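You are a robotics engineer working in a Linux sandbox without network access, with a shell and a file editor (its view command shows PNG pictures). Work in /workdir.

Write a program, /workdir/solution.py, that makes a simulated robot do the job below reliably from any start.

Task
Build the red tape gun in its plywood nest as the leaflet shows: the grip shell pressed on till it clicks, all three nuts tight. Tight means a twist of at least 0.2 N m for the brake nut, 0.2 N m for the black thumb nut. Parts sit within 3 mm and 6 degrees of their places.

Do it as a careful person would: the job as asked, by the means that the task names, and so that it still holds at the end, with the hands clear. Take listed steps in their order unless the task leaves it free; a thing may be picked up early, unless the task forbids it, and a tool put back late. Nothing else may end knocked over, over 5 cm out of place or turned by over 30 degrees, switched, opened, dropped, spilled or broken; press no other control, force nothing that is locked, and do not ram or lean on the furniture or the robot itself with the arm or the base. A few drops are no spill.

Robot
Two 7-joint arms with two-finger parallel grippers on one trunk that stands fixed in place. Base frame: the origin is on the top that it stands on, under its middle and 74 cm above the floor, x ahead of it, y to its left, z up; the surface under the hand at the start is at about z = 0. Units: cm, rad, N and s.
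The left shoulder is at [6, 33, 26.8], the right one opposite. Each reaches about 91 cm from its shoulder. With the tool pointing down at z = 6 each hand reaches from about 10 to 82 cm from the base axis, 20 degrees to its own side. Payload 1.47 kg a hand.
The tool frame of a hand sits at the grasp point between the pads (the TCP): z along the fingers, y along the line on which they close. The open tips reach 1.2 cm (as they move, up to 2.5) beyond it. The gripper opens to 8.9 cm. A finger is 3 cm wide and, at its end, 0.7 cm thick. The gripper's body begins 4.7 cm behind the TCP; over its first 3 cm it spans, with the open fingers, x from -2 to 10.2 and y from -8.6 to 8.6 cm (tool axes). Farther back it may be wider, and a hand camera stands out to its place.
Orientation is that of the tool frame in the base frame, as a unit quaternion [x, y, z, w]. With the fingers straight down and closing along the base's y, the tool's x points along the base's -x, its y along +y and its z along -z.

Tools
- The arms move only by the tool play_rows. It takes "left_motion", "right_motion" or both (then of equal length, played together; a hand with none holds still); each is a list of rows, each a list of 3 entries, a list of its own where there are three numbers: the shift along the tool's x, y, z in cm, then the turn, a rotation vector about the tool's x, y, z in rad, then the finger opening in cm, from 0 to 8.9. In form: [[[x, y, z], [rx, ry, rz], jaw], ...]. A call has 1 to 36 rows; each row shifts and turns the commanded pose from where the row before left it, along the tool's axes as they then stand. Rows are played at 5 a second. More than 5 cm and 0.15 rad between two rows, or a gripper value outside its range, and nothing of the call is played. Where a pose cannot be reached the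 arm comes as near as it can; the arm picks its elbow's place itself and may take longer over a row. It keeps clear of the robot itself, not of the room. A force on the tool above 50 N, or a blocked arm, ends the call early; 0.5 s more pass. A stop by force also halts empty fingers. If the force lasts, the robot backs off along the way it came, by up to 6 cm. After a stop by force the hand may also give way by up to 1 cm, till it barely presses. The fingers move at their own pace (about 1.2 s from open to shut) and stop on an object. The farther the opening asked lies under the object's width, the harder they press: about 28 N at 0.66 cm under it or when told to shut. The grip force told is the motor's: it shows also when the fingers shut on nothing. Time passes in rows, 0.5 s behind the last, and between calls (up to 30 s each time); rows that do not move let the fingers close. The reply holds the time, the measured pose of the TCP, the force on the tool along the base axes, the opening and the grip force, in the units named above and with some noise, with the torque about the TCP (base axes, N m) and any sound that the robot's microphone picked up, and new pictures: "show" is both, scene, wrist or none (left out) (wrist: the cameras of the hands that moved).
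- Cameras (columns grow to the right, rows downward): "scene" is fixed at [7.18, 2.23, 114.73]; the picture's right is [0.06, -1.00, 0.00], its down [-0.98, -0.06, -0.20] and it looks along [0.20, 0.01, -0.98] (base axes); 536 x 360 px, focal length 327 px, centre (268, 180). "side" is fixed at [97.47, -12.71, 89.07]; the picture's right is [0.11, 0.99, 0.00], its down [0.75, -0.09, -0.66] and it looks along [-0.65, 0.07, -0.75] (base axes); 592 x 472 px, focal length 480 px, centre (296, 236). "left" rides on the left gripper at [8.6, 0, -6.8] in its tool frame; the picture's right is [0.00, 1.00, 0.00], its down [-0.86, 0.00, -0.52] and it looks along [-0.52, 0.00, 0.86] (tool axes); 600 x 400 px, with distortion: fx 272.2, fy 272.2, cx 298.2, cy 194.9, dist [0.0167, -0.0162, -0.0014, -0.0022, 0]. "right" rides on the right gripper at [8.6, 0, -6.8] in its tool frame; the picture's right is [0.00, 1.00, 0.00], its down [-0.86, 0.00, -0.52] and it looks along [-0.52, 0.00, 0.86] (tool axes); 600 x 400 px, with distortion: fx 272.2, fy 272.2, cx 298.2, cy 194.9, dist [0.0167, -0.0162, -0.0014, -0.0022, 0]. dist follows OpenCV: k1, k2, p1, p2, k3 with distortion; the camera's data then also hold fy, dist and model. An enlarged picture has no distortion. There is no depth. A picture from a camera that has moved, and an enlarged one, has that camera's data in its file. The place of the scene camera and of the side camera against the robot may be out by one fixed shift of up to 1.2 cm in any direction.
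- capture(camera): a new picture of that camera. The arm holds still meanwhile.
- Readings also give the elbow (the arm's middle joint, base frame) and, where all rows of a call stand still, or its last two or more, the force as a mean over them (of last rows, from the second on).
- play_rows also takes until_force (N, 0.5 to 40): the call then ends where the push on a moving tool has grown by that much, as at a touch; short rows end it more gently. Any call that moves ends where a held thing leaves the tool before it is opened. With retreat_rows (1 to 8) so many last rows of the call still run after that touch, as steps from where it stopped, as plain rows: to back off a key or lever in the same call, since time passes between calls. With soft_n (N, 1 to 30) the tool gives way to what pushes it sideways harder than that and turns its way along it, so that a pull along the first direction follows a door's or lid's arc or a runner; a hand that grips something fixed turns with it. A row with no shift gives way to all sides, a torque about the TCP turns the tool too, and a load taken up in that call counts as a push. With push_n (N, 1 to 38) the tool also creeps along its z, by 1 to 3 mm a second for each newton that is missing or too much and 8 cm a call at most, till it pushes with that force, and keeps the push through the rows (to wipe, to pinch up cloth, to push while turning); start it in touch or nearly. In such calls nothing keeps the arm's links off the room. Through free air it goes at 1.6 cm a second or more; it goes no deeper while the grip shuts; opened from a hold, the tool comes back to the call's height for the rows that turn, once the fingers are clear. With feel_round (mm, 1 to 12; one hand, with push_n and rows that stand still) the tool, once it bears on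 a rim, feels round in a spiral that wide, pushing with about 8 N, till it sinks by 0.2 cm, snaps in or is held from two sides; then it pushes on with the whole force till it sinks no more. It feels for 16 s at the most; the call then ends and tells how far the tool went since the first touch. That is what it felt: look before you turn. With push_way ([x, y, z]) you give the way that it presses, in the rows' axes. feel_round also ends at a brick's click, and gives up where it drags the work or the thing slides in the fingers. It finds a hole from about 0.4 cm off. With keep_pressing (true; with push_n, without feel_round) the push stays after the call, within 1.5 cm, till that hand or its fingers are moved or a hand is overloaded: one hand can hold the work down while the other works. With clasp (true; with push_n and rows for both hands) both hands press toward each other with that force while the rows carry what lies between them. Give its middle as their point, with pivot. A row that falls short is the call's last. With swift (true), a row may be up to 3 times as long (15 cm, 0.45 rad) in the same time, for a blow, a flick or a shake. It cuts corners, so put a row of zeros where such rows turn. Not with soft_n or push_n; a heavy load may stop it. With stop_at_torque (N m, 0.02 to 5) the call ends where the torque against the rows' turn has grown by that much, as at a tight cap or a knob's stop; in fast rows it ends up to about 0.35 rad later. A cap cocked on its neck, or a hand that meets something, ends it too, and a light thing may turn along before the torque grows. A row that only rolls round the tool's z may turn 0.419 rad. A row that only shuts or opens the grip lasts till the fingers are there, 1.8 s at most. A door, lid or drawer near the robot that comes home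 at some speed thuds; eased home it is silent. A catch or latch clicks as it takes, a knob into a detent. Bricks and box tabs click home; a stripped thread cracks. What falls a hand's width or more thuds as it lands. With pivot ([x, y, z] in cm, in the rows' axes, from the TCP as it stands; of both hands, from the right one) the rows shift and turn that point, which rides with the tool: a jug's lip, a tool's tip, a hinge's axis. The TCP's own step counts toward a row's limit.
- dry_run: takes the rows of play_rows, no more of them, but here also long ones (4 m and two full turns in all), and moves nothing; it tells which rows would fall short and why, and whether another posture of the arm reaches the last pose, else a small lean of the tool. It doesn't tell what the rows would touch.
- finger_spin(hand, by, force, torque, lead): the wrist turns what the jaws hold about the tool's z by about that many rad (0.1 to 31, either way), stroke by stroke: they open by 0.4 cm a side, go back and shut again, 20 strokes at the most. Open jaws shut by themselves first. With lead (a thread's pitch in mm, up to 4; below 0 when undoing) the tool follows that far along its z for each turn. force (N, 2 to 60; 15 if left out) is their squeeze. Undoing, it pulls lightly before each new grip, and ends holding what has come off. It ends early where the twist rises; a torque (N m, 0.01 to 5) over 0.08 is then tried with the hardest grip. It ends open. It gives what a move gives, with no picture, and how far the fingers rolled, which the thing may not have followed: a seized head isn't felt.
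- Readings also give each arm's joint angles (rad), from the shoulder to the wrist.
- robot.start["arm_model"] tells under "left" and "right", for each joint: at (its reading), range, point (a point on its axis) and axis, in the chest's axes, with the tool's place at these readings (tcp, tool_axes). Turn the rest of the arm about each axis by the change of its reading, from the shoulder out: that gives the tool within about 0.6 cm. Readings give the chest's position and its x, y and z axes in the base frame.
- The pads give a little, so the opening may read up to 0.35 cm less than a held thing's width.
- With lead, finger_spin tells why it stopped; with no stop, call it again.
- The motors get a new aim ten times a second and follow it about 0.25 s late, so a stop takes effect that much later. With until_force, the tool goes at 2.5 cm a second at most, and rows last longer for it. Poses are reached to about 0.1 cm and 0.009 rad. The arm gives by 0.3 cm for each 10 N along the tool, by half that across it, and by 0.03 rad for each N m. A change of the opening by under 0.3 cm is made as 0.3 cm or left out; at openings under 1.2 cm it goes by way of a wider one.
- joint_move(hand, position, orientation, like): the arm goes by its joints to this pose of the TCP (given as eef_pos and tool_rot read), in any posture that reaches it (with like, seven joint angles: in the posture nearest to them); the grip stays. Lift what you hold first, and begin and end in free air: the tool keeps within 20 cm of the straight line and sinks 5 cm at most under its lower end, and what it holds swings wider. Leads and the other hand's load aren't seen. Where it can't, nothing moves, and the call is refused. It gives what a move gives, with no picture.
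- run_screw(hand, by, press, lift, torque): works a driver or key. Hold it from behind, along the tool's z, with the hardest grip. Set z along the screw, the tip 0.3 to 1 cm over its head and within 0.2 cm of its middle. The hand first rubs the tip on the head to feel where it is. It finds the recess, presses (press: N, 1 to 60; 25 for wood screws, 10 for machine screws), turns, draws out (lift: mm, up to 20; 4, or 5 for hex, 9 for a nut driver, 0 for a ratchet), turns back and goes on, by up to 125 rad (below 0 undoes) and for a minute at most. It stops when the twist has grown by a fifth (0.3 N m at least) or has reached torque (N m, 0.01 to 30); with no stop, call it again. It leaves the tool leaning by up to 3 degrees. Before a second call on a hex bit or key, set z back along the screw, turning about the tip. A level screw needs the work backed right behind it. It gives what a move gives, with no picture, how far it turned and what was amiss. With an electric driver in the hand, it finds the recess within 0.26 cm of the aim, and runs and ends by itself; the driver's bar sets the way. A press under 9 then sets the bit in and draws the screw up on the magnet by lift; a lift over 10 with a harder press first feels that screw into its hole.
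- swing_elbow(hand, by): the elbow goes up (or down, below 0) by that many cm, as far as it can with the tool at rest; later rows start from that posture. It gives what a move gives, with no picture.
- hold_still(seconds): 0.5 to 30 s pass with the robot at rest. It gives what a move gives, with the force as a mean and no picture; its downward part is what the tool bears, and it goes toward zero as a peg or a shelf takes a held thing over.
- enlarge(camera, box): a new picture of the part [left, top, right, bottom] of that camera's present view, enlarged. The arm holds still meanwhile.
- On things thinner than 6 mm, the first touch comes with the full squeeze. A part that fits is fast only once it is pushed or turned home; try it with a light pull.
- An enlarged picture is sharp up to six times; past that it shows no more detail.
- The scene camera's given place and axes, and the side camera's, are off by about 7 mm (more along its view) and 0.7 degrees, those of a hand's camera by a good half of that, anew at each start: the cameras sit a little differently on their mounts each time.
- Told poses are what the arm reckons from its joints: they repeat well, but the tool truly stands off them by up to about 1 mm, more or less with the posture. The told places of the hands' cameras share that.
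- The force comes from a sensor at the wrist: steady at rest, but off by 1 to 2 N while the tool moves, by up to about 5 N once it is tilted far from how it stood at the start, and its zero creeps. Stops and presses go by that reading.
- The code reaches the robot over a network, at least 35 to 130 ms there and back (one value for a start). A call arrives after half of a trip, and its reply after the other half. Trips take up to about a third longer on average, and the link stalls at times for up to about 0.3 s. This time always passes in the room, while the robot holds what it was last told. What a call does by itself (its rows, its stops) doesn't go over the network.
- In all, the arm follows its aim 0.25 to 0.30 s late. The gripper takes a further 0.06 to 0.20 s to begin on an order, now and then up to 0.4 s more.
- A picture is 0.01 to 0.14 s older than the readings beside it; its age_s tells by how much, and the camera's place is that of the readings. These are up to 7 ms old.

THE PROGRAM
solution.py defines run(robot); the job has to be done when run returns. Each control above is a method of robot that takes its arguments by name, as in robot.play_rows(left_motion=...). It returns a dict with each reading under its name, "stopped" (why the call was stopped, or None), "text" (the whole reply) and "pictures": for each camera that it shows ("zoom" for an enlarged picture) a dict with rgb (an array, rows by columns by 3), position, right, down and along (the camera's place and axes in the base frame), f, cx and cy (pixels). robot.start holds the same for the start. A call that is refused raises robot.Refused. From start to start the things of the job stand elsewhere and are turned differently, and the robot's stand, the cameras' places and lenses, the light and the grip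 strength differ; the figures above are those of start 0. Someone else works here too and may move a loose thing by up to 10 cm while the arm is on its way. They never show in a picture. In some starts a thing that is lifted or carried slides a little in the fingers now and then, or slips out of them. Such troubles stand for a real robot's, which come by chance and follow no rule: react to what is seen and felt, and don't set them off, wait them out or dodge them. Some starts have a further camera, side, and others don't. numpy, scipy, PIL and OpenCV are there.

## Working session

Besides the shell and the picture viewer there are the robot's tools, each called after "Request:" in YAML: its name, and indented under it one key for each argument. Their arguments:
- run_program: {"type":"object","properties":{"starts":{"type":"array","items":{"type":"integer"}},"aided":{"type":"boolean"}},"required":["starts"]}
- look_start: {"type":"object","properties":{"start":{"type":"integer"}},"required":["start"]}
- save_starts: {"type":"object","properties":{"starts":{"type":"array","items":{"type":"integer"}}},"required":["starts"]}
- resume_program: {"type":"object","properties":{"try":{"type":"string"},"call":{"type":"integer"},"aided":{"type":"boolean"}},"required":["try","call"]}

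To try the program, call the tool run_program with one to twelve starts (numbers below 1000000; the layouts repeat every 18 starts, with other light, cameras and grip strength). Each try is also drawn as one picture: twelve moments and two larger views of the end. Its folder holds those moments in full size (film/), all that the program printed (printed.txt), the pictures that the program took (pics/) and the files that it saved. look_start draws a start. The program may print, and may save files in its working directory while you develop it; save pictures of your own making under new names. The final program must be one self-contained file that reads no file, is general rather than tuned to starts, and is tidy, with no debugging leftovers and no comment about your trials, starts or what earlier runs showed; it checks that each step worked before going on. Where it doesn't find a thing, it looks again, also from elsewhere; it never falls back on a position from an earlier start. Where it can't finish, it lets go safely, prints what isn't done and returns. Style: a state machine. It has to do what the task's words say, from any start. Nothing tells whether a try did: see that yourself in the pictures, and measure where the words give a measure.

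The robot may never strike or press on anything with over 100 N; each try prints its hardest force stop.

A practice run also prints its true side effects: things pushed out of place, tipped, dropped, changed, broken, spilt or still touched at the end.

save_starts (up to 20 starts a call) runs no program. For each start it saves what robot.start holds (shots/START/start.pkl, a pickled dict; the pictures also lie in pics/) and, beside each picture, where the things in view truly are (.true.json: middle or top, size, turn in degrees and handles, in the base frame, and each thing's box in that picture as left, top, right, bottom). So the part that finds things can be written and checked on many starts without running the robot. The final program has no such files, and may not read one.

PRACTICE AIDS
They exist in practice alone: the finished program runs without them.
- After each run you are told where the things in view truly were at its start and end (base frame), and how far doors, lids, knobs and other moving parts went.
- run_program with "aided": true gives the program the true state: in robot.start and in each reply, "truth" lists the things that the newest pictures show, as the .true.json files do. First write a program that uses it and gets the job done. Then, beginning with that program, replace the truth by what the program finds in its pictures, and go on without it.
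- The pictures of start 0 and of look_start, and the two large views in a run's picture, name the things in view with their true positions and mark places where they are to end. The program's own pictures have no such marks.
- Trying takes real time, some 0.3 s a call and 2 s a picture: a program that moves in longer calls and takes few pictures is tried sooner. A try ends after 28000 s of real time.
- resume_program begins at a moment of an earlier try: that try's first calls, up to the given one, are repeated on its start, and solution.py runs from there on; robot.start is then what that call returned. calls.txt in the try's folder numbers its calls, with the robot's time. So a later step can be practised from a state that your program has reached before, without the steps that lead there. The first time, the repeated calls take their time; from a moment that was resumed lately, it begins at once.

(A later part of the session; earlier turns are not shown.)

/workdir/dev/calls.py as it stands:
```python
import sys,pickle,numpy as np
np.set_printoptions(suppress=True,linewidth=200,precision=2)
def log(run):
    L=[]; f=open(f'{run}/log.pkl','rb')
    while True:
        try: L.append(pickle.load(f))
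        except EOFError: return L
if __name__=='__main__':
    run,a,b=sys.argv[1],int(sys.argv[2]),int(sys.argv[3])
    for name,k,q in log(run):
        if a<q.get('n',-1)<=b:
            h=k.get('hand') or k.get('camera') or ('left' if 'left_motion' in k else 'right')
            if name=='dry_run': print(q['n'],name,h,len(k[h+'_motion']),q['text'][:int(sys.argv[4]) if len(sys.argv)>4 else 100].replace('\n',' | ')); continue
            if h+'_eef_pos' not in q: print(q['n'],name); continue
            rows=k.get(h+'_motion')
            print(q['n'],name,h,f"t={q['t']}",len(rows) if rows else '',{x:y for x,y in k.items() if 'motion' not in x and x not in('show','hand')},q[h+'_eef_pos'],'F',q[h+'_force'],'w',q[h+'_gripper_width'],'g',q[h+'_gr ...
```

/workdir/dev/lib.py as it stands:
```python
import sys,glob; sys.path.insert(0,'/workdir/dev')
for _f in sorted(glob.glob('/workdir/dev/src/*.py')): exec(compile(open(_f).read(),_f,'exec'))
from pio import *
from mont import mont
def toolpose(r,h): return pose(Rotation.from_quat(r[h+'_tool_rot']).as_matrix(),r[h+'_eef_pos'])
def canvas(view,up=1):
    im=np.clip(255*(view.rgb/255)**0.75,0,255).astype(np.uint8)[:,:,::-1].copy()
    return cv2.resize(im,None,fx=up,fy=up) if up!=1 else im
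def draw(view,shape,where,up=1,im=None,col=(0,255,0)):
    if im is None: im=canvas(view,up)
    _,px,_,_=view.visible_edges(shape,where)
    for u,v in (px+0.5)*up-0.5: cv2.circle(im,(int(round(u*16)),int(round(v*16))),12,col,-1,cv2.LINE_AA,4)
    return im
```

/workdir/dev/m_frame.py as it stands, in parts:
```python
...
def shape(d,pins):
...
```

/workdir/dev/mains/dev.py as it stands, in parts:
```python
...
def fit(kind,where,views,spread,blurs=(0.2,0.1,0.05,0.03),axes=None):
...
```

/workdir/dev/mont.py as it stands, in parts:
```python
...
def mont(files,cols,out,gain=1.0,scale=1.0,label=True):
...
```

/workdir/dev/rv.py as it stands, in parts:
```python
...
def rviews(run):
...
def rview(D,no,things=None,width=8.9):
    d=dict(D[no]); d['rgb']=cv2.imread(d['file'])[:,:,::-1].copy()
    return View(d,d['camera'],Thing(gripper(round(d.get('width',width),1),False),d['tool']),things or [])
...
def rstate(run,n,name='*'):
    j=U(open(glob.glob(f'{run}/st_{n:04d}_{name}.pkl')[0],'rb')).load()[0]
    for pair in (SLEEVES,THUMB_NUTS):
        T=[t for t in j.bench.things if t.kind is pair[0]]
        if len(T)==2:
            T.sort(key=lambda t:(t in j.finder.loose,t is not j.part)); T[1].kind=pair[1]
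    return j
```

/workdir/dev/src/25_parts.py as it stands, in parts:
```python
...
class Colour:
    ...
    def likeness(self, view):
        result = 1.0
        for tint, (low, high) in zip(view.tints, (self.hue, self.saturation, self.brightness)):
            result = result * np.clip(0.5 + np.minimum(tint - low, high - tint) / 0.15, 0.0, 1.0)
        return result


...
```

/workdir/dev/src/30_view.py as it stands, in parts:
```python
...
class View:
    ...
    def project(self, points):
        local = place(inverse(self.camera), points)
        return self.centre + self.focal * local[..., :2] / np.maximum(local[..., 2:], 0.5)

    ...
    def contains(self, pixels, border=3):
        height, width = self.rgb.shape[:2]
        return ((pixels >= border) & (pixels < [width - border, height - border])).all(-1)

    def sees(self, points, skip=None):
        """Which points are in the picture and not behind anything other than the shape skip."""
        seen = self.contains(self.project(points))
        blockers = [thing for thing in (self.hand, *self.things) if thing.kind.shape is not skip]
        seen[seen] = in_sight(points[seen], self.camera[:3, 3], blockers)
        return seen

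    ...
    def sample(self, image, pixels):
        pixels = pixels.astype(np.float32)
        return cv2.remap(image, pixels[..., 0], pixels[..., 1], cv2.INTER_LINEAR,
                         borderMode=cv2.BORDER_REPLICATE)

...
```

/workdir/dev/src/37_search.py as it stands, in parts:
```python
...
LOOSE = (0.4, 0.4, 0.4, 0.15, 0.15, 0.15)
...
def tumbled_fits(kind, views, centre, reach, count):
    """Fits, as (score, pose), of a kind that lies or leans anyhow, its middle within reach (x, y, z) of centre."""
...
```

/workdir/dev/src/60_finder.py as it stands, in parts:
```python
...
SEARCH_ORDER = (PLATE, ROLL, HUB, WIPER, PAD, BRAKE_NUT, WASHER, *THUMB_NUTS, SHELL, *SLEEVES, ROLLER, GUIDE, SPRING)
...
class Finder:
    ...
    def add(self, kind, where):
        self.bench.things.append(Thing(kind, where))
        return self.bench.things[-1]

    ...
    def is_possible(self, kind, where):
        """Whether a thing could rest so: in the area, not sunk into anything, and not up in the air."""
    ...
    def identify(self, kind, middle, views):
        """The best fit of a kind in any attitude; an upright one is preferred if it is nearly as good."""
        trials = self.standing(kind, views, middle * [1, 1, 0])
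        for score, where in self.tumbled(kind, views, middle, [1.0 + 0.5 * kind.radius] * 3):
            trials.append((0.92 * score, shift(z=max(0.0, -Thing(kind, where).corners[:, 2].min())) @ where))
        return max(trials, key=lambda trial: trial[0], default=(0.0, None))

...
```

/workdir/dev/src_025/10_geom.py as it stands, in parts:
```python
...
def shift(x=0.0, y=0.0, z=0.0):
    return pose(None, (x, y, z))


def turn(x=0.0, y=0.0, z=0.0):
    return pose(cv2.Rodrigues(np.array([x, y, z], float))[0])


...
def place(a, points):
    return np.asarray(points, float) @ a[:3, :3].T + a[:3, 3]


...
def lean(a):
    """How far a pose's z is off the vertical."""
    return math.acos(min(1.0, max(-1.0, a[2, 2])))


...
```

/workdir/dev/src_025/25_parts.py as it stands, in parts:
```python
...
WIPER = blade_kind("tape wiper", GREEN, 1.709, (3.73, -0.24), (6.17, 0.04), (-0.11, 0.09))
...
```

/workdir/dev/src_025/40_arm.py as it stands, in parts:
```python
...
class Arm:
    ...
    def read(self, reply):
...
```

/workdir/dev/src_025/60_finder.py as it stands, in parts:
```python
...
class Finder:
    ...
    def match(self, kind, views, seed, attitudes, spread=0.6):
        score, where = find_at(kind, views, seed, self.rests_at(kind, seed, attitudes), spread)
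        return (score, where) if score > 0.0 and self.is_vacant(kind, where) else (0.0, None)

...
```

```bash
cd /workdir; cat > dev/t_ident.py <<'E'
"""re-run identify on recorded confirm views. args: runs..."""
exec(open('/workdir/dev/rv.py').read())
import re,time
from calls import log as rlog
KINDS={k.name:k for k in SEARCH_ORDER[::-1]}
def episodes(run):
    states=[]; out=[]
    for l in open(run+'/out.txt'):
        m=re.match(r'\[(\d+) t=\S+ cpu=\d+\] (\w+)',l)
        if m: states.append((int(m[1]),m[2]))
        m=re.match(r'\s+confirm (.+?) \[(.+?)\] (\S+) (.*) v(\d+) ',l)
        if m: out.append((len(states)-1,m[1],np.array(m[2].split(),float),float(m[3]),int(m[5])))
    return states,out
def truths(L,a,b):
    T={}
    for name,k,q in L:
        if a<=q.get('n',-1)<=b:
            for t in q.get('truth') or []:
                if isinstance(t,dict) and 'centre' in t: T[t['name'],tuple(np.round(np.array(t['centre'])/1.5))]=t
    return list(T.values())
def cases(run,negatives=3):
    states,eps=episodes(run); D=rviews(run); L=rlog(run); seen=set(); neg=0
    for si,name,middle,old,v in eps:
        n,st=states[si]; n2=states[si+1][0] if si+1<len(states) else 99999
        T=[t for t in truths(L,n,n2) if t['name']==name or t['name'].endswith(name)]
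        t=min(T,key=lambda t:np.linalg.norm(t['centre'][:2]-middle[:2]),default=None)
        if t and np.linalg.norm(t['centre'][:2]-middle[:2])>3.0: t=None
        key=(name,tuple(np.round(np.array(t['centre'] if t else middle)/2)))
        if key in seen or (t and t['tilt']<3 and st=='take_stock' and not ALL): continue
        seen.add(key)
        if not t:
            neg+=1
            if neg>negatives: continue
        if st=='take_stock':
            j=rstate(run,*next(s for s in states[si:] if s[1]=='choose_part')); 
            P=[p for p in j.finder.loose if p.kind.name==name]; part=min(P,key=lambda p:np.linalg.norm(p.centre-middle),default=None)
        else: j=rstate(run,n,st); part=j.part
        kind=part.kind if part else KINDS[name]
        if part: j.bench.things.remove(part)
        views=[rview(D,i,j.bench.things) for i in range(v-2,v+1)]
        views=[w for w in views if w.contains(w.project(middle),100)]
        yield j,kind,middle,views,t,old,v
ALL=False
if __name__=='__main__':
  for run in sys.argv[1:]:
    for j,kind,middle,views,t,old,v in cases(run):
        t0=time.time(); s,w=j.finder.identify(kind,middle,views)
        err=None if w is None or not t else np.linalg.norm(place(w,kind.middle)-t['centre'])
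        print(run[5:],f'v{v}',len(views),kind.name,'TRUE' if t else 'none',t and (t['centre'],t['tilt']),f'old {old} new {s:.2f} rel {s/kind.clarity:.2f}',w is not None and (place(w,kind.middle).round(1).tolist(),round(math.degrees(lean(w)))),f'err {err:.2f}' if err is not None else '',f'{time.time()-t0:.0f}s',flush=True)
E
(OMP_NUM_THREADS=1 python dev/t_ident.py runs/025_start4 runs/025_start5 runs/024_start13 runs/024_start16 runs/024_start7 > /tmp/a.txt 2>&1 &) ; OMP_NUM_THREADS=1 python dev/t_ident.py runs/025_start2 runs/025_start10 runs/023_start6 runs/020_start8 runs/020_start3 runs/024_start14 > /tmp/b.txt 2>&1; sleep 20; cat /tmp/a.txt /tmp/b.txt
```

```text
025_start4 v34 3 brass washer none None old 0.0 new 0.00 rel 0.00 False  2s
025_start4 v37 3 brass washer none None old 0.0 new 0.00 rel 0.00 False  2s
025_start4 v69 3 grip shell none None old 0.0 new 0.28 rel 0.66 ([20.7, -9.4, 5.0], 55)  5s
025_start4 v72 3 grip shell TRUE ([36.9, -1.0, 4.9], 73) old 0.0 new 0.59 rel 1.40 ([36.9, -1.0, 4.9], 72) err 0.05 6s
025_start4 v366 3 tape wiper TRUE ([43.2, -2.0, 6.2], 14) old 0.0 new 0.60 rel 1.00 ([43.4, -2.0, 6.2], 166) err 0.16 8s
025_start4 v632 3 tape guide TRUE ([16.9, 44.2, 2.5], 0) old 0.77 new 0.77 rel 1.28 ([16.9, 44.3, 2.5], 0) err 0.10 6s
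025_start4 v641 3 tape guide TRUE ([27.4, 47.8, 1.2], 90) old 0.75 new 0.69 rel 1.15 ([27.3, 47.8, 1.2], 90) err 0.08 5s
025_start4 v650 3 tape guide TRUE ([31.9, 24.6, 2.2], 90) old 0.75 new 0.69 rel 1.16 ([31.9, 24.5, 2.1], 90) err 0.13 6s
025_start4 v689 3 tape guide TRUE ([56.0, 32.9, 1.2], 90) old 0.78 new 0.72 rel 1.20 ([56.0, 32.9, 1.2], 90) err 0.06 5s
025_start4 v700 3 tape guide TRUE ([56.0, 45.6, 2.5], 0) old 0.8 new 0.80 rel 1.33 ([56.0, 45.5, 2.5], 0) err 0.11 6s
025_start4 v708 3 tape guide TRUE ([29.0, 34.6, 2.4], 90) old 0.82 new 0.75 rel 1.26 ([29.0, 34.6, 2.3], 90) err 0.11 7s
025_start4 v725 3 tape guide TRUE ([34.4, 24.5, 2.2], 90) old 0.79 new 0.73 rel 1.22 ([34.4, 24.5, 2.1], 90) err 0.12 7s
025_start4 v738 3 rubber roller TRUE ([26.2, 20.4, 1.4], 90) old 0.83 new 0.76 rel 1.27 ([26.2, 20.4, 1.4], 90) err 0.02 2s
025_start4 v747 3 rubber roller TRUE ([47.0, -38.5, 2.5], 0) old 0.87 new 0.87 rel 1.45 ([47.0, -38.5, 2.4], 0) err 0.07 3s
025_start4 v764 3 spacer sleeve TRUE ([42.4, 15.9, 2.0], 90) old 0.86 new 0.79 rel 1.32 ([42.4, 15.9, 2.0], 90) err 0.04 3s
025_start4 v790 3 spacer sleeve TRUE ([47.3, 8.4, 2.6], 0) old 0.88 new 0.88 rel 1.46 ([47.3, 8.4, 2.6], 0) err 0.03 3s
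025_start5 v37 3 brass washer none None old 0.0 new 0.00 rel 0.00 False  2s
025_start5 v40 3 brass washer none None old 0.0 new 0.00 rel 0.00 False  2s
025_start5 v69 3 grip shell TRUE ([57.3, -57.1, 0.9], 0) old 0.71 new 0.71 rel 1.70 ([57.3, -57.1, 0.9], 0) err 0.02 5s
025_start5 v88 3 tape wiper TRUE ([19.6, -9.5, 0.3], 90) old 0.81 new 0.74 rel 1.24 ([19.6, -9.5, 0.4], 90) err 0.16 6s
025_start5 v97 3 tape wiper TRUE ([44.2, -5.9, 1.7], 90) old 0.78 new 0.72 rel 1.19 ([44.3, -6.0, 1.8], 90) err 0.14 7s
025_start5 v106 3 tape wiper TRUE ([17.0, -5.3, 2.5], 0) old 0.82 new 0.82 rel 1.36 ([17.0, -5.2, 2.5], 0) err 0.08 6s
025_start5 v123 3 tape guide TRUE ([58.7, 23.8, 1.2], 90) old 0.7 new 0.64 rel 1.07 ([58.8, 23.8, 1.2], 91) err 0.11 5s
025_start5 v133 3 tape guide none None old 0.33 new 0.36 rel 0.61 ([50.2, 7.9, 1.8], 93)  6s
025_start5 v136 3 tape guide TRUE ([58.8, 22.9, 1.2], 90) old 0.76 new 0.69 rel 1.16 ([58.9, 22.9, 1.2], 90) err 0.12 5s
025_start5 v164 3 tape guide TRUE ([14.0, -8.1, 1.2], 90) old 0.76 new 0.70 rel 1.17 ([14.1, -8.1, 1.2], 90) err 0.09 6s
025_start5 v174 3 tape guide TRUE ([15.1, -14.2, 1.2], 90) old 0.71 new 0.65 rel 1.09 ([15.1, -14.3, 1.2], 90) err 0.07 6s
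025_start5 v186 3 tape guide TRUE ([13.8, -16.4, 1.2], 90) old 0.76 new 0.70 rel 1.16 ([13.9, -16.5, 1.2], 90) err 0.11 6s
025_start5 v195 3 rubber roller TRUE ([19.0, 12.4, 1.4], 90) old 0.78 new 0.71 rel 1.19 ([19.0, 12.4, 1.4], 90) err 0.05 3s
025_start5 v204 3 rubber roller TRUE ([14.1, 6.9, 2.5], 0) old 0.84 new 0.84 rel 1.40 ([14.1, 6.9, 2.5], 0) err 0.03 3s
025_start5 v224 3 spacer sleeve TRUE ([49.9, -0.3, 0.6], 90) old 0.86 new 0.79 rel 1.32 ([49.9, -0.3, 0.7], 90) err 0.06 3s
025_start5 v233 3 spacer sleeve TRUE ([24.4, -5.9, 0.6], 90) old 0.77 new 0.70 rel 1.17 ([24.4, -5.9, 0.7], 90) err 0.07 3s
025_start5 v242 3 spacer sleeve TRUE ([14.0, 9.8, 0.6], 90) old 0.85 new 0.78 rel 1.30 ([14.1, 9.8, 0.7], 90) err 0.08 3s
025_start5 v251 3 spacer sleeve TRUE ([17.1, 6.8, 2.6], 0) old 0.83 new 0.83 rel 1.38 ([17.1, 6.7, 2.6], 0) err 0.08 3s
025_start5 v276 3 spacer sleeve TRUE ([37.9, -16.5, 3.8], 0) old 0.0 new 0.00 rel 0.00 False  3s
025_start5 v282 3 spacer sleeve TRUE ([49.6, -5.4, 0.6], 90) old 0.75 new 0.69 rel 1.15 ([49.5, -5.4, 0.7], 90) err 0.10 3s
024_start13 v49 3 spacer sleeve TRUE ([32.6, 9.1, 1.5], 69) old 0.74 new 0.68 rel 1.13 ([32.6, 9.1, 1.5], 110) err 0.05 3s
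024_start13 v66 3 grip shell none None old 0.0 new 0.00 rel 0.00 False  6s
024_start13 v69 3 grip shell none None old 0.0 new 0.11 rel 0.27 ([57.7, -28.0, 5.2], 68)  6s
024_start13 v90 3 grip shell none None old 0.0 new 0.33 rel 0.78 ([13.5, -41.8, 4.8], 49)  6s
024_start16 v31 3 tape wiper TRUE ([45.3, 31.9, 0.9], 102) old 0.71 new 0.66 rel 1.10 ([45.4, 31.9, 1.0], 102) err 0.14 6s
024_start16 v75 3 tape wiper TRUE ([16.9, -21.1, 0.3], 90) old 0.81 new 0.75 rel 1.25 ([16.9, -21.0, 0.4], 90) err 0.17 6s
024_start16 v84 3 tape wiper TRUE ([24.6, -9.7, 1.7], 90) old 0.75 new 0.69 rel 1.15 ([24.6, -9.7, 1.8], 90) err 0.11 7s
024_start7 v40 3 spacer sleeve TRUE ([42.7, 41.7, 0.6], 90) old 0.75 new 0.69 rel 1.15 ([42.6, 41.7, 0.7], 90) err 0.09 3s
025_start2 v40 3 brass washer none None old 0.0 new 0.00 rel 0.00 False  2s
025_start2 v43 3 brass washer none None old 0.0 new 0.00 rel 0.00 False  2s
025_start2 v49 3 spacer sleeve none None old 0.0 new 0.00 rel 0.00 False  2s
025_start2 v91 3 grip shell TRUE ([36.4, -2.8, 2.2], 179) old 0.73 new 0.67 rel 1.60 ([36.4, -2.8, 2.3], 179) err 0.11 7s
025_start2 v100 3 grip shell TRUE ([58.4, -42.4, 0.9], 180) old 0.78 new 0.72 rel 1.71 ([58.4, -42.4, 0.9], 179) err 0.05 5s
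025_start2 v110 3 grip shell TRUE ([55.4, -37.5, 0.9], 0) old 0.62 new 0.63 rel 1.49 ([55.5, -37.5, 1.0], 4) err 0.09 5s
025_start2 v118 3 grip shell TRUE ([34.6, -24.4, 1.7], 10) old 0.66 new 0.60 rel 1.44 ([34.6, -24.4, 1.7], 10) err 0.06 5s
025_start2 v137 3 tape wiper TRUE ([47.0, 5.0, 1.6], 90) old 0.74 new 0.68 rel 1.13 ([47.0, 5.0, 1.5], 90) err 0.11 8s
025_start2 v146 3 tape wiper TRUE ([42.9, 15.6, 1.9], 90) old 0.77 new 0.70 rel 1.17 ([42.8, 15.6, 1.8], 90) err 0.15 8s
025_start2 v155 3 tape wiper TRUE ([13.9, -6.3, 2.5], 0) old 0.74 new 0.74 rel 1.23 ([14.0, -6.3, 2.5], 0) err 0.13 6s
025_start2 v175 3 tape guide TRUE ([50.6, 46.1, 0.4], 90) old 0.67 new 0.61 rel 1.02 ([50.6, 46.1, 0.5], 90) err 0.11 6s
025_start2 v187 3 tape guide TRUE ([40.4, 22.5, 0.9], 90) old 0.73 new 0.67 rel 1.12 ([40.4, 22.5, 1.0], 90) err 0.15 7s
025_start2 v196 3 tape guide TRUE ([29.5, -11.5, 1.2], 90) old 0.0 new 0.66 rel 1.09 ([29.5, -11.6, 1.2], 90) err 0.11 6s
025_start2 v238 3 tape guide TRUE ([45.1, 13.9, 1.2], 90) old 0.0 new 0.66 rel 1.11 ([45.1, 13.9, 1.3], 90) err 0.12 6s
025_start2 v417 3 rubber roller TRUE ([25.5, 18.6, 1.4], 90) old 0.72 new 0.66 rel 1.09 ([25.5, 18.6, 1.4], 90) err 0.02 3s
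025_start2 v426 3 rubber roller TRUE ([14.0, 8.8, 2.5], 180) old 0.68 new 0.68 rel 1.14 ([14.0, 8.8, 2.5], 0) err 0.04 3s
025_start2 v446 3 spacer sleeve TRUE ([14.1, 8.8, 2.6], 0) old 0.74 new 0.74 rel 1.23 ([14.1, 8.8, 2.6], 0) err 0.03 2s
025_start2 v463 3 spacer sleeve TRUE ([39.6, 6.3, 2.0], 90) old 0.0 new 0.00 rel 0.00 False  3s
025_start2 v469 3 spacer sleeve TRUE ([37.9, 3.6, 3.8], 0) old 0.0 new 0.00 rel 0.00 False  2s
025_start10 v60 3 grip shell TRUE ([21.0, -54.7, 0.9], 0) old 0.74 new 0.74 rel 1.76 ([21.0, -54.7, 0.9], 0) err 0.04 5s
025_start10 v68 3 grip shell TRUE ([20.8, -55.7, 0.9], 0) old 0.0 new 0.76 rel 1.80 ([20.8, -55.6, 0.9], 0) err 0.09 5s
025_start10 v71 3 grip shell none None old 0.0 new 0.41 rel 0.97 ([23.3, -56.3, 0.9], 1)  5s
025_start10 v92 3 grip shell none None old 0.0 new 0.22 rel 0.53 ([7.7, 41.4, 4.3], 118)  5s
025_start10 v95 3 grip shell none None old 0.0 new 0.22 rel 0.51 ([10.3, 41.5, 5.0], 117)  5s
023_start6 v49 3 spacer sleeve TRUE ([42.1, -1.9, 1.8], 68) old 0.75 new 0.69 rel 1.15 ([42.1, -1.9, 1.8], 68) err 0.05 2s
023_start6 v63 3 grip shell TRUE ([55.8, -43.1, 0.9], 0) old 0.7 new 0.70 rel 1.66 ([55.8, -43.1, 0.9], 0) err 0.01 5s
023_start6 v91 3 tape guide TRUE ([14.3, 27.7, 2.5], 0) old 0.64 new 0.64 rel 1.07 ([14.2, 27.8, 2.5], 0) err 0.16 6s
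023_start6 v100 3 tape guide TRUE ([14.0, 6.9, 2.5], 0) old 0.7 new 0.70 rel 1.16 ([14.0, 6.8, 2.5], 0) err 0.10 6s
023_start6 v124 3 spacer sleeve TRUE ([12.6, 16.6, 2.6], 0) old 0.81 new 0.81 rel 1.34 ([12.6, 16.6, 2.6], 0) err 0.05 3s
023_start6 v133 3 spacer sleeve TRUE ([13.9, 6.9, 2.6], 0) old 0.79 new 0.79 rel 1.32 ([13.9, 6.9, 2.6], 0) err 0.05 3s
023_start6 v202 3 tape hub TRUE ([23.0, -36.3, 2.0], 0) old 0.6 new 0.60 rel 1.44 ([23.0, -36.3, 2.0], 0) err 0.06 4s
023_start6 v219 3 tape hub TRUE ([14.0, -8.3, 2.0], 0) old 0.54 new 0.54 rel 1.29 ([14.1, -8.2, 2.0], 0) err 0.08 4s
020_start8 v37 3 tape wiper TRUE ([39.3, 55.6, 1.7], 78) old 0.66 new 0.61 rel 1.01 ([39.2, 55.7, 1.7], 78) err 0.10 8s
020_start8 v159 3 brake pad TRUE ([29.9, 22.0, 1.0], 26) old 0.87 new 0.80 rel 1.34 ([29.9, 22.0, 1.0], 27) err 0.04 3s
020_start8 v212 3 brass washer TRUE ([32.2, -1.0, 0.2], 0) old 0.79 new 0.79 rel 1.31 ([32.2, -1.0, 0.2], 0) err 0.03 3s
020_start8 v220 3 brass washer none None old 0.0 new 0.00 rel 0.00 False  2s
020_start8 v223 3 brass washer TRUE ([26.7, 30.2, 2.8], 110) old 0.0 new 0.00 rel 0.00 False  2s
020_start8 v244 3 brass washer none None old 0.0 new 0.00 rel 0.00 False  2s
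020_start8 v247 3 brass washer none None old 0.0 new 0.00 rel 0.00 False  2s
020_start3 v49 3 grip shell none None old 0.0 new 0.33 rel 0.78 ([29.6, 20.5, 5.2], 87)  7s
020_start3 v52 3 grip shell none None old 0.0 new 0.25 rel 0.60 ([31.8, 21.5, 3.2], 122)  6s
020_start3 v55 3 grip shell none None old 0.0 new 0.28 rel 0.65 ([72.3, -45.1, 4.3], 80)  6s
020_start3 v61 3 spacer sleeve TRUE ([51.0, 7.9, 0.6], 90) old 0.83 new 0.76 rel 1.27 ([51.1, 7.9, 0.7], 90) err 0.13 3s
020_start3 v110 3 tape wiper TRUE ([17.4, -7.7, 2.5], 0) old 0.77 new 0.77 rel 1.28 ([17.5, -7.5, 2.5], 0) err 0.18 7s
```

```bash
cd /workdir; cat > /tmp/t2.py <<'E'
exec(open('/workdir/dev/t_ident.py').read().split("if __name__")[0])
ims=[]
for run,vv in (('runs/025_start2',463),('runs/025_start4',366)):
  for j,kind,middle,views,t,old,v in cases(run):
    if v!=vv: continue
    print(kind.name,middle,t)
    F=sorted(tumbled_fits(kind,views,middle,[1+.5*kind.radius]*3,45),key=lambda t:-t[0])
    for s,w in F[:8]:
        points=place(w,kind.shape.inside)
        sh=[round(float(np.mean(view.sample(kind.colour.likeness(view), view.project(points[view.sees(points, kind.shape)])[None]))),2) for view in views if view.sees(points, kind.shape).any()]
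        print(round(s,2),place(w,kind.middle),w[2,:3],j.finder.is_possible(kind,w),sh)
    w=F[0][1]
    if kind is WIPER:
        w2,s=fit(kind,w@shift(*kind.middle)@turn(x=math.pi)@shift(*-kind.middle),views,LOOSE,(0.25,0.15,0.09,0.07)); print('flipped',s,place(w2,kind.middle))
    for view in views:
        px=view.project(place(w,kind.shape.inside))[None]
        print([np.median(view.sample(x,px)).round(2) for x in view.tints])
    ims+=[draw(x,kind.shape,w) for x in views]
    break
mont(ims,3,'/tmp/m.png',1.0,0.9)
E
python /tmp/t2.py
```

```text
spacer sleeve [39.5  6.2  2. ] {'name': 'spacer sleeve', 'centre': [39.6, 6.3, 2.0], 'size': [1.3, 1.3, 5.2], 'yaw': -2.0, 'tilt': 90, 'foot_top_z': [1.2, 2.9]}
0.81 [39.55  6.27  1.99] [ 0.05  1.   -0.  ] True [0.22, 0.19, 0.23]
0.81 [39.55  6.27  1.99] [0.01 1.   0.  ] True [0.15, 0.27, 0.31]
0.81 [39.55  6.27  1.99] [0. 1. 0.] True [0.15, 0.27, 0.3]
0.81 [39.55  6.27  1.99] [-0.  1. -0.] True [0.22, 0.19, 0.24]
0.57 [39.48  6.3   1.78] [-0.04  0.99  0.11] True [0.31, 0.16, 0.23]
0.5 [39.64  6.29  2.3 ] [-0.01  0.99  0.16] True [0.14, 0.24, 0.33]
0.48 [39.58  6.95  2.01] [0. 1. 0.] True [0.15, 0.28, 0.29]
0.4 [39.74  6.04  2.66] [-0.02  0.92  0.38] True [0.06, 0.14, 0.27]
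[np.float32(2.18), np.float32(0.06), np.float32(0.15)]
[np.float32(3.03), np.float32(0.02), np.float32(0.6)]
[np.float32(0.92), np.float32(0.02), np.float32(0.47)]
tape wiper [42.6 -0.9  2.5] {'name': 'tape wiper', 'centre': [43.2, -2.0, 6.2], 'size': [6.4, 2.8, 5.0], 'yaw': -88.0, 'tilt': 14, 'foot_top_z': [2.9, 9.5]}
0.65 [43.35 -1.96  6.17] [-0.25 -0.02 -0.97] True [0.81, 0.97, 0.59]
0.45 [44.25 -0.45  3.8 ] [ 0.22 -0.97 -0.11] True [0.47, 0.05, 0.02]
0.43 [44.24 -0.44  3.76] [0.22 0.97 0.13] True [0.36, 0.15, 0.04]
0.42 [44.25 -0.44  3.75] [ 0.19 -0.98 -0.1 ] True [0.47, 0.05, 0.02]
0.41 [44.29 -0.1   4.12] [-0.02  0.99  0.11] True [0.42, 0.13, 0.05]
0.37 [44.6  -2.7   4.98] [ 0.54 -0.83 -0.11] False [0.84, 0.24, 0.07]
0.34 [44.09  1.66  2.46] [-0.89  0.46  0.04] True [0.09, 0.0, 0.0]
0.33 [44.26 -1.47  4.44] [-0.33  0.94 -0.05] True [0.84, 0.36, 0.08]
flipped 0.8390265674500469 [43.33 -1.97  6.17]
[np.float32(1.44), np.float32(0.57), np.float32(-0.44)]
[np.float32(1.6), np.float32(0.52), np.float32(-0.27)]
[np.float32(0.94), np.float32(0.34), np.float32(-0.28)]
```

View /tmp/m.png

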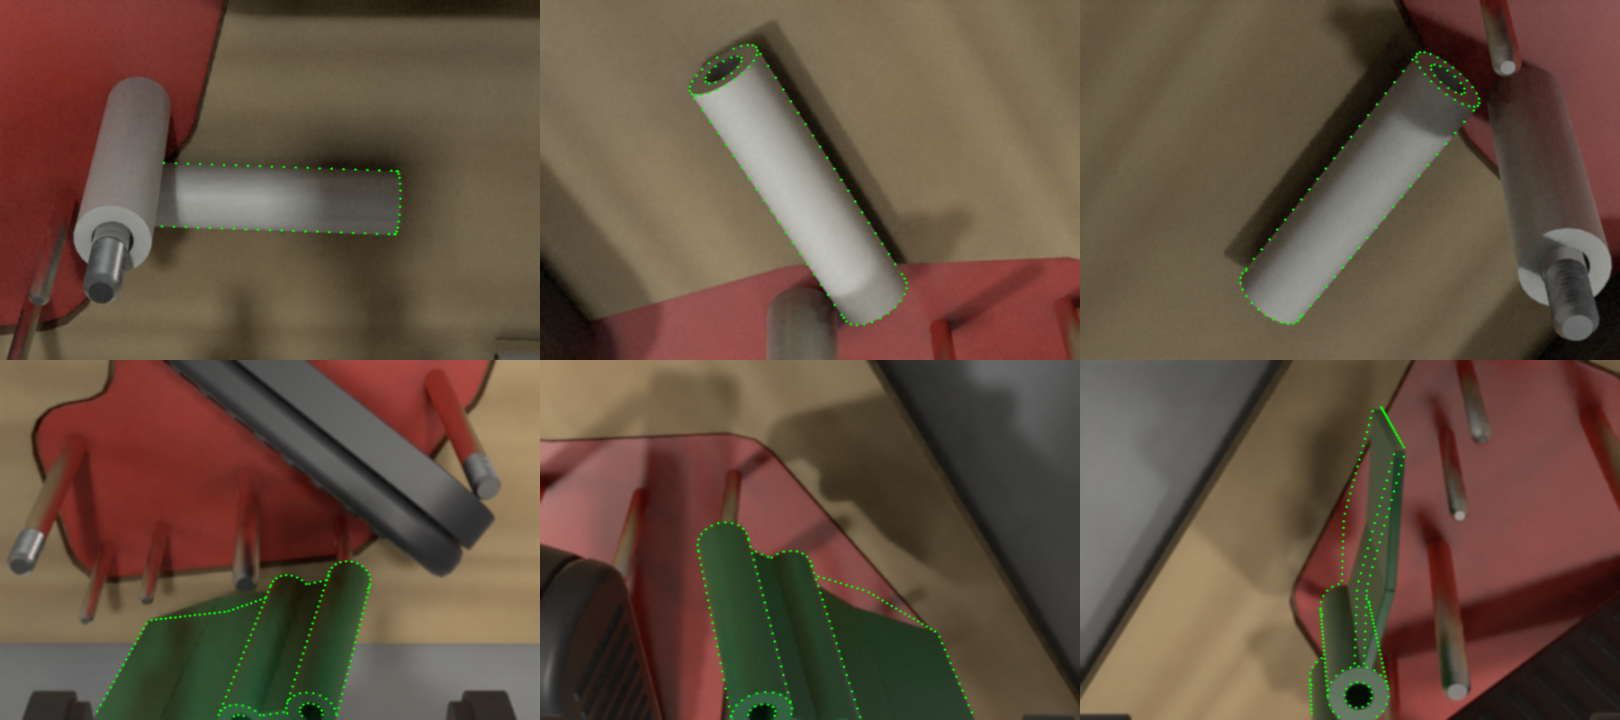

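```bash
cd /workdir; cat > /tmp/t3.py <<'E'
exec(open('/workdir/dev/rv.py').read())
def cast(rgb):
    logs=np.log(cv2.GaussianBlur(rgb.astype(np.float32),(0,0),.9)+8.0)
    ch=np.stack([logs[...,0]-logs[...,2],2*logs[...,1]-logs[...,0]-logs[...,2]],-1)*[1,.577]
    g=np.linalg.norm(ch,axis=2)<0.25
    return np.median(ch[g],axis=0).round(3),round(g.mean(),2),round(float(np.median(logs.mean(2)[g])),2)
for run in ('runs/025_start2','runs/024_start13','runs/024_start7'):
    D=rviews(run); print(run,sorted(os.listdir(run+'/pics'))[:5])
    for h in ('left','right'):
        f=glob.glob(f'{run}/pics/000_{h}.png')
        if f: print(h,cast(cv2.imread(f[0])[:,:,::-1]))
    for i in list(range(0,34,2))+list(range(34,60,5)): print(i,D[i]['tool'][:3,3].round(0),cast(cv2.imread(D[i]['file'])[:,:,::-1]))
E
python /tmp/t3.py
```

```text
runs/025_start2 ['000_left.json', '000_left.png', '000_right.json', '000_right.png', '000_scene.json']
left (array([-0.01 ,  0.033]), np.float64(0.72), 4.22)
right (array([0.096, 0.027]), np.float64(0.73), 4.42)
0 [21. 10. 42.] (array([-0.019,  0.024]), np.float64(0.83), 4.43)
2 [39. 17. 29.] (array([-0.022,  0.022]), np.float64(0.49), 4.52)
4 [ 39. -16.  29.] (array([-0.023,  0.021]), np.float64(0.35), 4.43)
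6 [35.  0. 26.] (array([0.06 , 0.012]), np.float64(0.19), 4.08)
8 [39.  0. 20.] (array([0.048, 0.021]), np.float64(0.19), 4.48)
10 [36.  0. 16.] (array([0.069, 0.018]), np.float64(0.27), 4.08)
12 [ 39. -28.  32.] (array([0.055, 0.021]), np.float64(0.84), 4.59)
14 [ 53. -35.  32.] (array([0.052, 0.022]), np.float64(0.85), 4.61)
16 [12. -2. 32.] (array([0.015, 0.026]), np.float64(0.88), 4.92)
18 [39.  4. 32.] (array([0.04 , 0.023]), np.float64(0.38), 4.76)
20 [53. 10. 32.] (array([0.157, 0.031]), np.float64(0.66), 4.7)
22 [28. 26. 32.] (array([0.035, 0.027]), np.float64(0.94), 4.64)
24 [ 19. -11.  32.] (array([-0.053,  0.024]), np.float64(0.97), 4.59)
26 [39. 36. 32.] (array([-0.04 ,  0.023]), np.float64(0.56), 4.43)
28 [53. 42. 32.] (array([-0.017,  0.025]), np.float64(0.69), 4.07)
30 [ 27. -29.  17.] (array([0.   , 0.017]), np.float64(0.74), 3.96)
32 [ 24. -21.  17.] (array([-0.048,  0.02 ]), np.float64(0.96), 4.35)
34 [ 26. -23.  17.] (array([-0.044,  0.02 ]), np.float64(0.99), 4.13)
39 [ 59. -25.  15.] (array([0.044, 0.021]), np.float64(0.96), 4.57)
44 [ 20. -12.  16.] (array([0.028, 0.022]), np.float64(0.88), 4.59)
49 [20. 30. 17.] (array([0.049, 0.023]), np.float64(1.0), 3.74)
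54 [12.  7. 18.] (array([-0.013,  0.024]), np.float64(1.0), 4.03)
59 [34. 30. 17.] (array([0.088, 0.028]), np.float64(0.03), 4.1)
runs/024_start13 ['000_left.json', '000_left.png', '000_right.json', '000_right.png', '000_scene.json']
left (array([0.029, 0.038]), np.float64(0.69), 4.47)
right (array([0.06 , 0.016]), np.float64(0.72), 4.58)
0 [21. 10. 42.] (array([0.014, 0.034]), np.float64(0.81), 4.59)
2 [38.  7. 29.] (array([0.029, 0.013]), np.float64(0.53), 4.67)
4 [ 38. -27.  29.] (array([0.033, 0.012]), np.float64(0.37), 4.8)
6 [ 35. -10.  26.] (array([0.004, 0.02 ]), np.float64(0.19), 4.03)
8 [ 39. -10.  20.] (array([-0.004,  0.029]), np.float64(0.18), 4.62)
10 [ 36. -10.  16.] (array([0.007, 0.025]), np.float64(0.28), 4.31)
12 [ 27. -28.  32.] (array([0.006, 0.031]), np.float64(0.97), 4.65)
14 [14. -9. 32.] (array([-0.027,  0.033]), np.float64(0.92), 4.84)
16 [39. 26. 32.] (array([-0.001,  0.032]), np.float64(0.55), 4.72)
18 [53. 32. 32.] (array([0.003, 0.034]), np.float64(0.71), 4.59)
20 [ 39. -38.  32.] (array([0.036, 0.012]), np.float64(0.91), 4.83)
22 [ 53. -44.  32.] (array([0.043, 0.013]), np.float64(0.85), 4.68)
24 [39. -6. 32.] (array([0.025, 0.013]), np.float64(0.39), 4.92)
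26 [53.  0. 32.] (array([0.145, 0.019]), np.float64(0.67), 4.87)
28 [15. 14. 32.] (array([0.023, 0.016]), np.float64(0.86), 4.88)
30 [ 65. -39.  16.] (array([0.031, 0.014]), np.float64(0.9), 4.67)
32 [23. 15. 17.] (array([0.066, 0.013]), np.float64(0.13), 4.43)
34 [29. 12. 17.] (array([0.026, 0.011]), np.float64(0.14), 4.53)
39 [ 36. -23.  16.] (array([0.018, 0.013]), np.float64(0.96), 4.8)
44 [36. 44. 18.] (array([0.005, 0.033]), np.float64(1.0), 4.7)
49 [35.  6. 17.] (array([0.023, 0.035]), np.float64(0.6), 4.39)
54 [57. 29. 17.] (array([0.002, 0.034]), np.float64(1.0), 4.56)
59 [ 37. -43.  10.] (array([0.054, 0.011]), np.float64(0.98), 4.57)
runs/024_start7 ['000_left.json', '000_left.png', '000_right.json', '000_right.png', '000_scene.json']
left (array([0.113, 0.021]), np.float64(0.65), 4.31)
right (array([0.05 , 0.016]), np.float64(0.74), 4.3)
0 [21. 10. 42.] (array([0.113, 0.015]), np.float64(0.73), 4.35)
2 [39. 27. 29.] (array([0.124, 0.015]), np.float64(0.48), 4.4)
4 [39. -7. 29.] (array([0.117, 0.012]), np.float64(0.33), 4.33)
6 [35. 10. 26.] (array([ 0.053, -0.002]), np.float64(0.15), 3.93)
8 [39. 10. 19.] (array([0.048, 0.011]), np.float64(0.16), 4.39)
10 [36. 10. 16.] (array([0.046, 0.007]), np.float64(0.26), 4.13)
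12 [ 38. -18.  32.] (array([0.031, 0.013]), np.float64(0.89), 4.6)
14 [ 53. -24.  32.] (array([0.026, 0.014]), np.float64(0.88), 4.26)
16 [12.  8. 32.] (array([0.022, 0.012]), np.float64(0.85), 4.58)
18 [ 12. -12.  32.] (array([0.098, 0.015]), np.float64(0.98), 4.59)
20 [39. 14. 32.] (array([0.116, 0.014]), np.float64(0.34), 4.37)
22 [53. 20. 32.] (array([0.199, 0.019]), np.float64(0.51), 4.42)
24 [29. 47. 32.] (array([0.124, 0.016]), np.float64(0.78), 4.4)
26 [39. 46. 32.] (array([0.116, 0.015]), np.float64(0.65), 4.36)
28 [53. 52. 32.] (array([0.112, 0.016]), np.float64(0.76), 4.13)
30 [22.  1. 16.] (array([0.099, 0.014]), np.float64(0.88), 4.08)
32 [26. 31. 17.] (array([0.06 , 0.016]), np.float64(0.28), 4.38)
34 [27. 31. 17.] (array([0.059, 0.016]), np.float64(0.29), 4.4)
39 [45. 45. 16.] (array([0.126, 0.018]), np.float64(0.84), 4.33)
44 [39. 31. 16.] (array([0.083, 0.013]), np.float64(0.86), 4.05)
49 [33. 20.  8.] (array([0.035, 0.01 ]), np.float64(0.52), 3.74)
54 [33. 24. 14.] (array([0.026, 0.009]), np.float64(0.37), 3.56)
59 [27. 35. 10.] (array([0.134, 0.016]), np.float64(0.3), 4.32)
```

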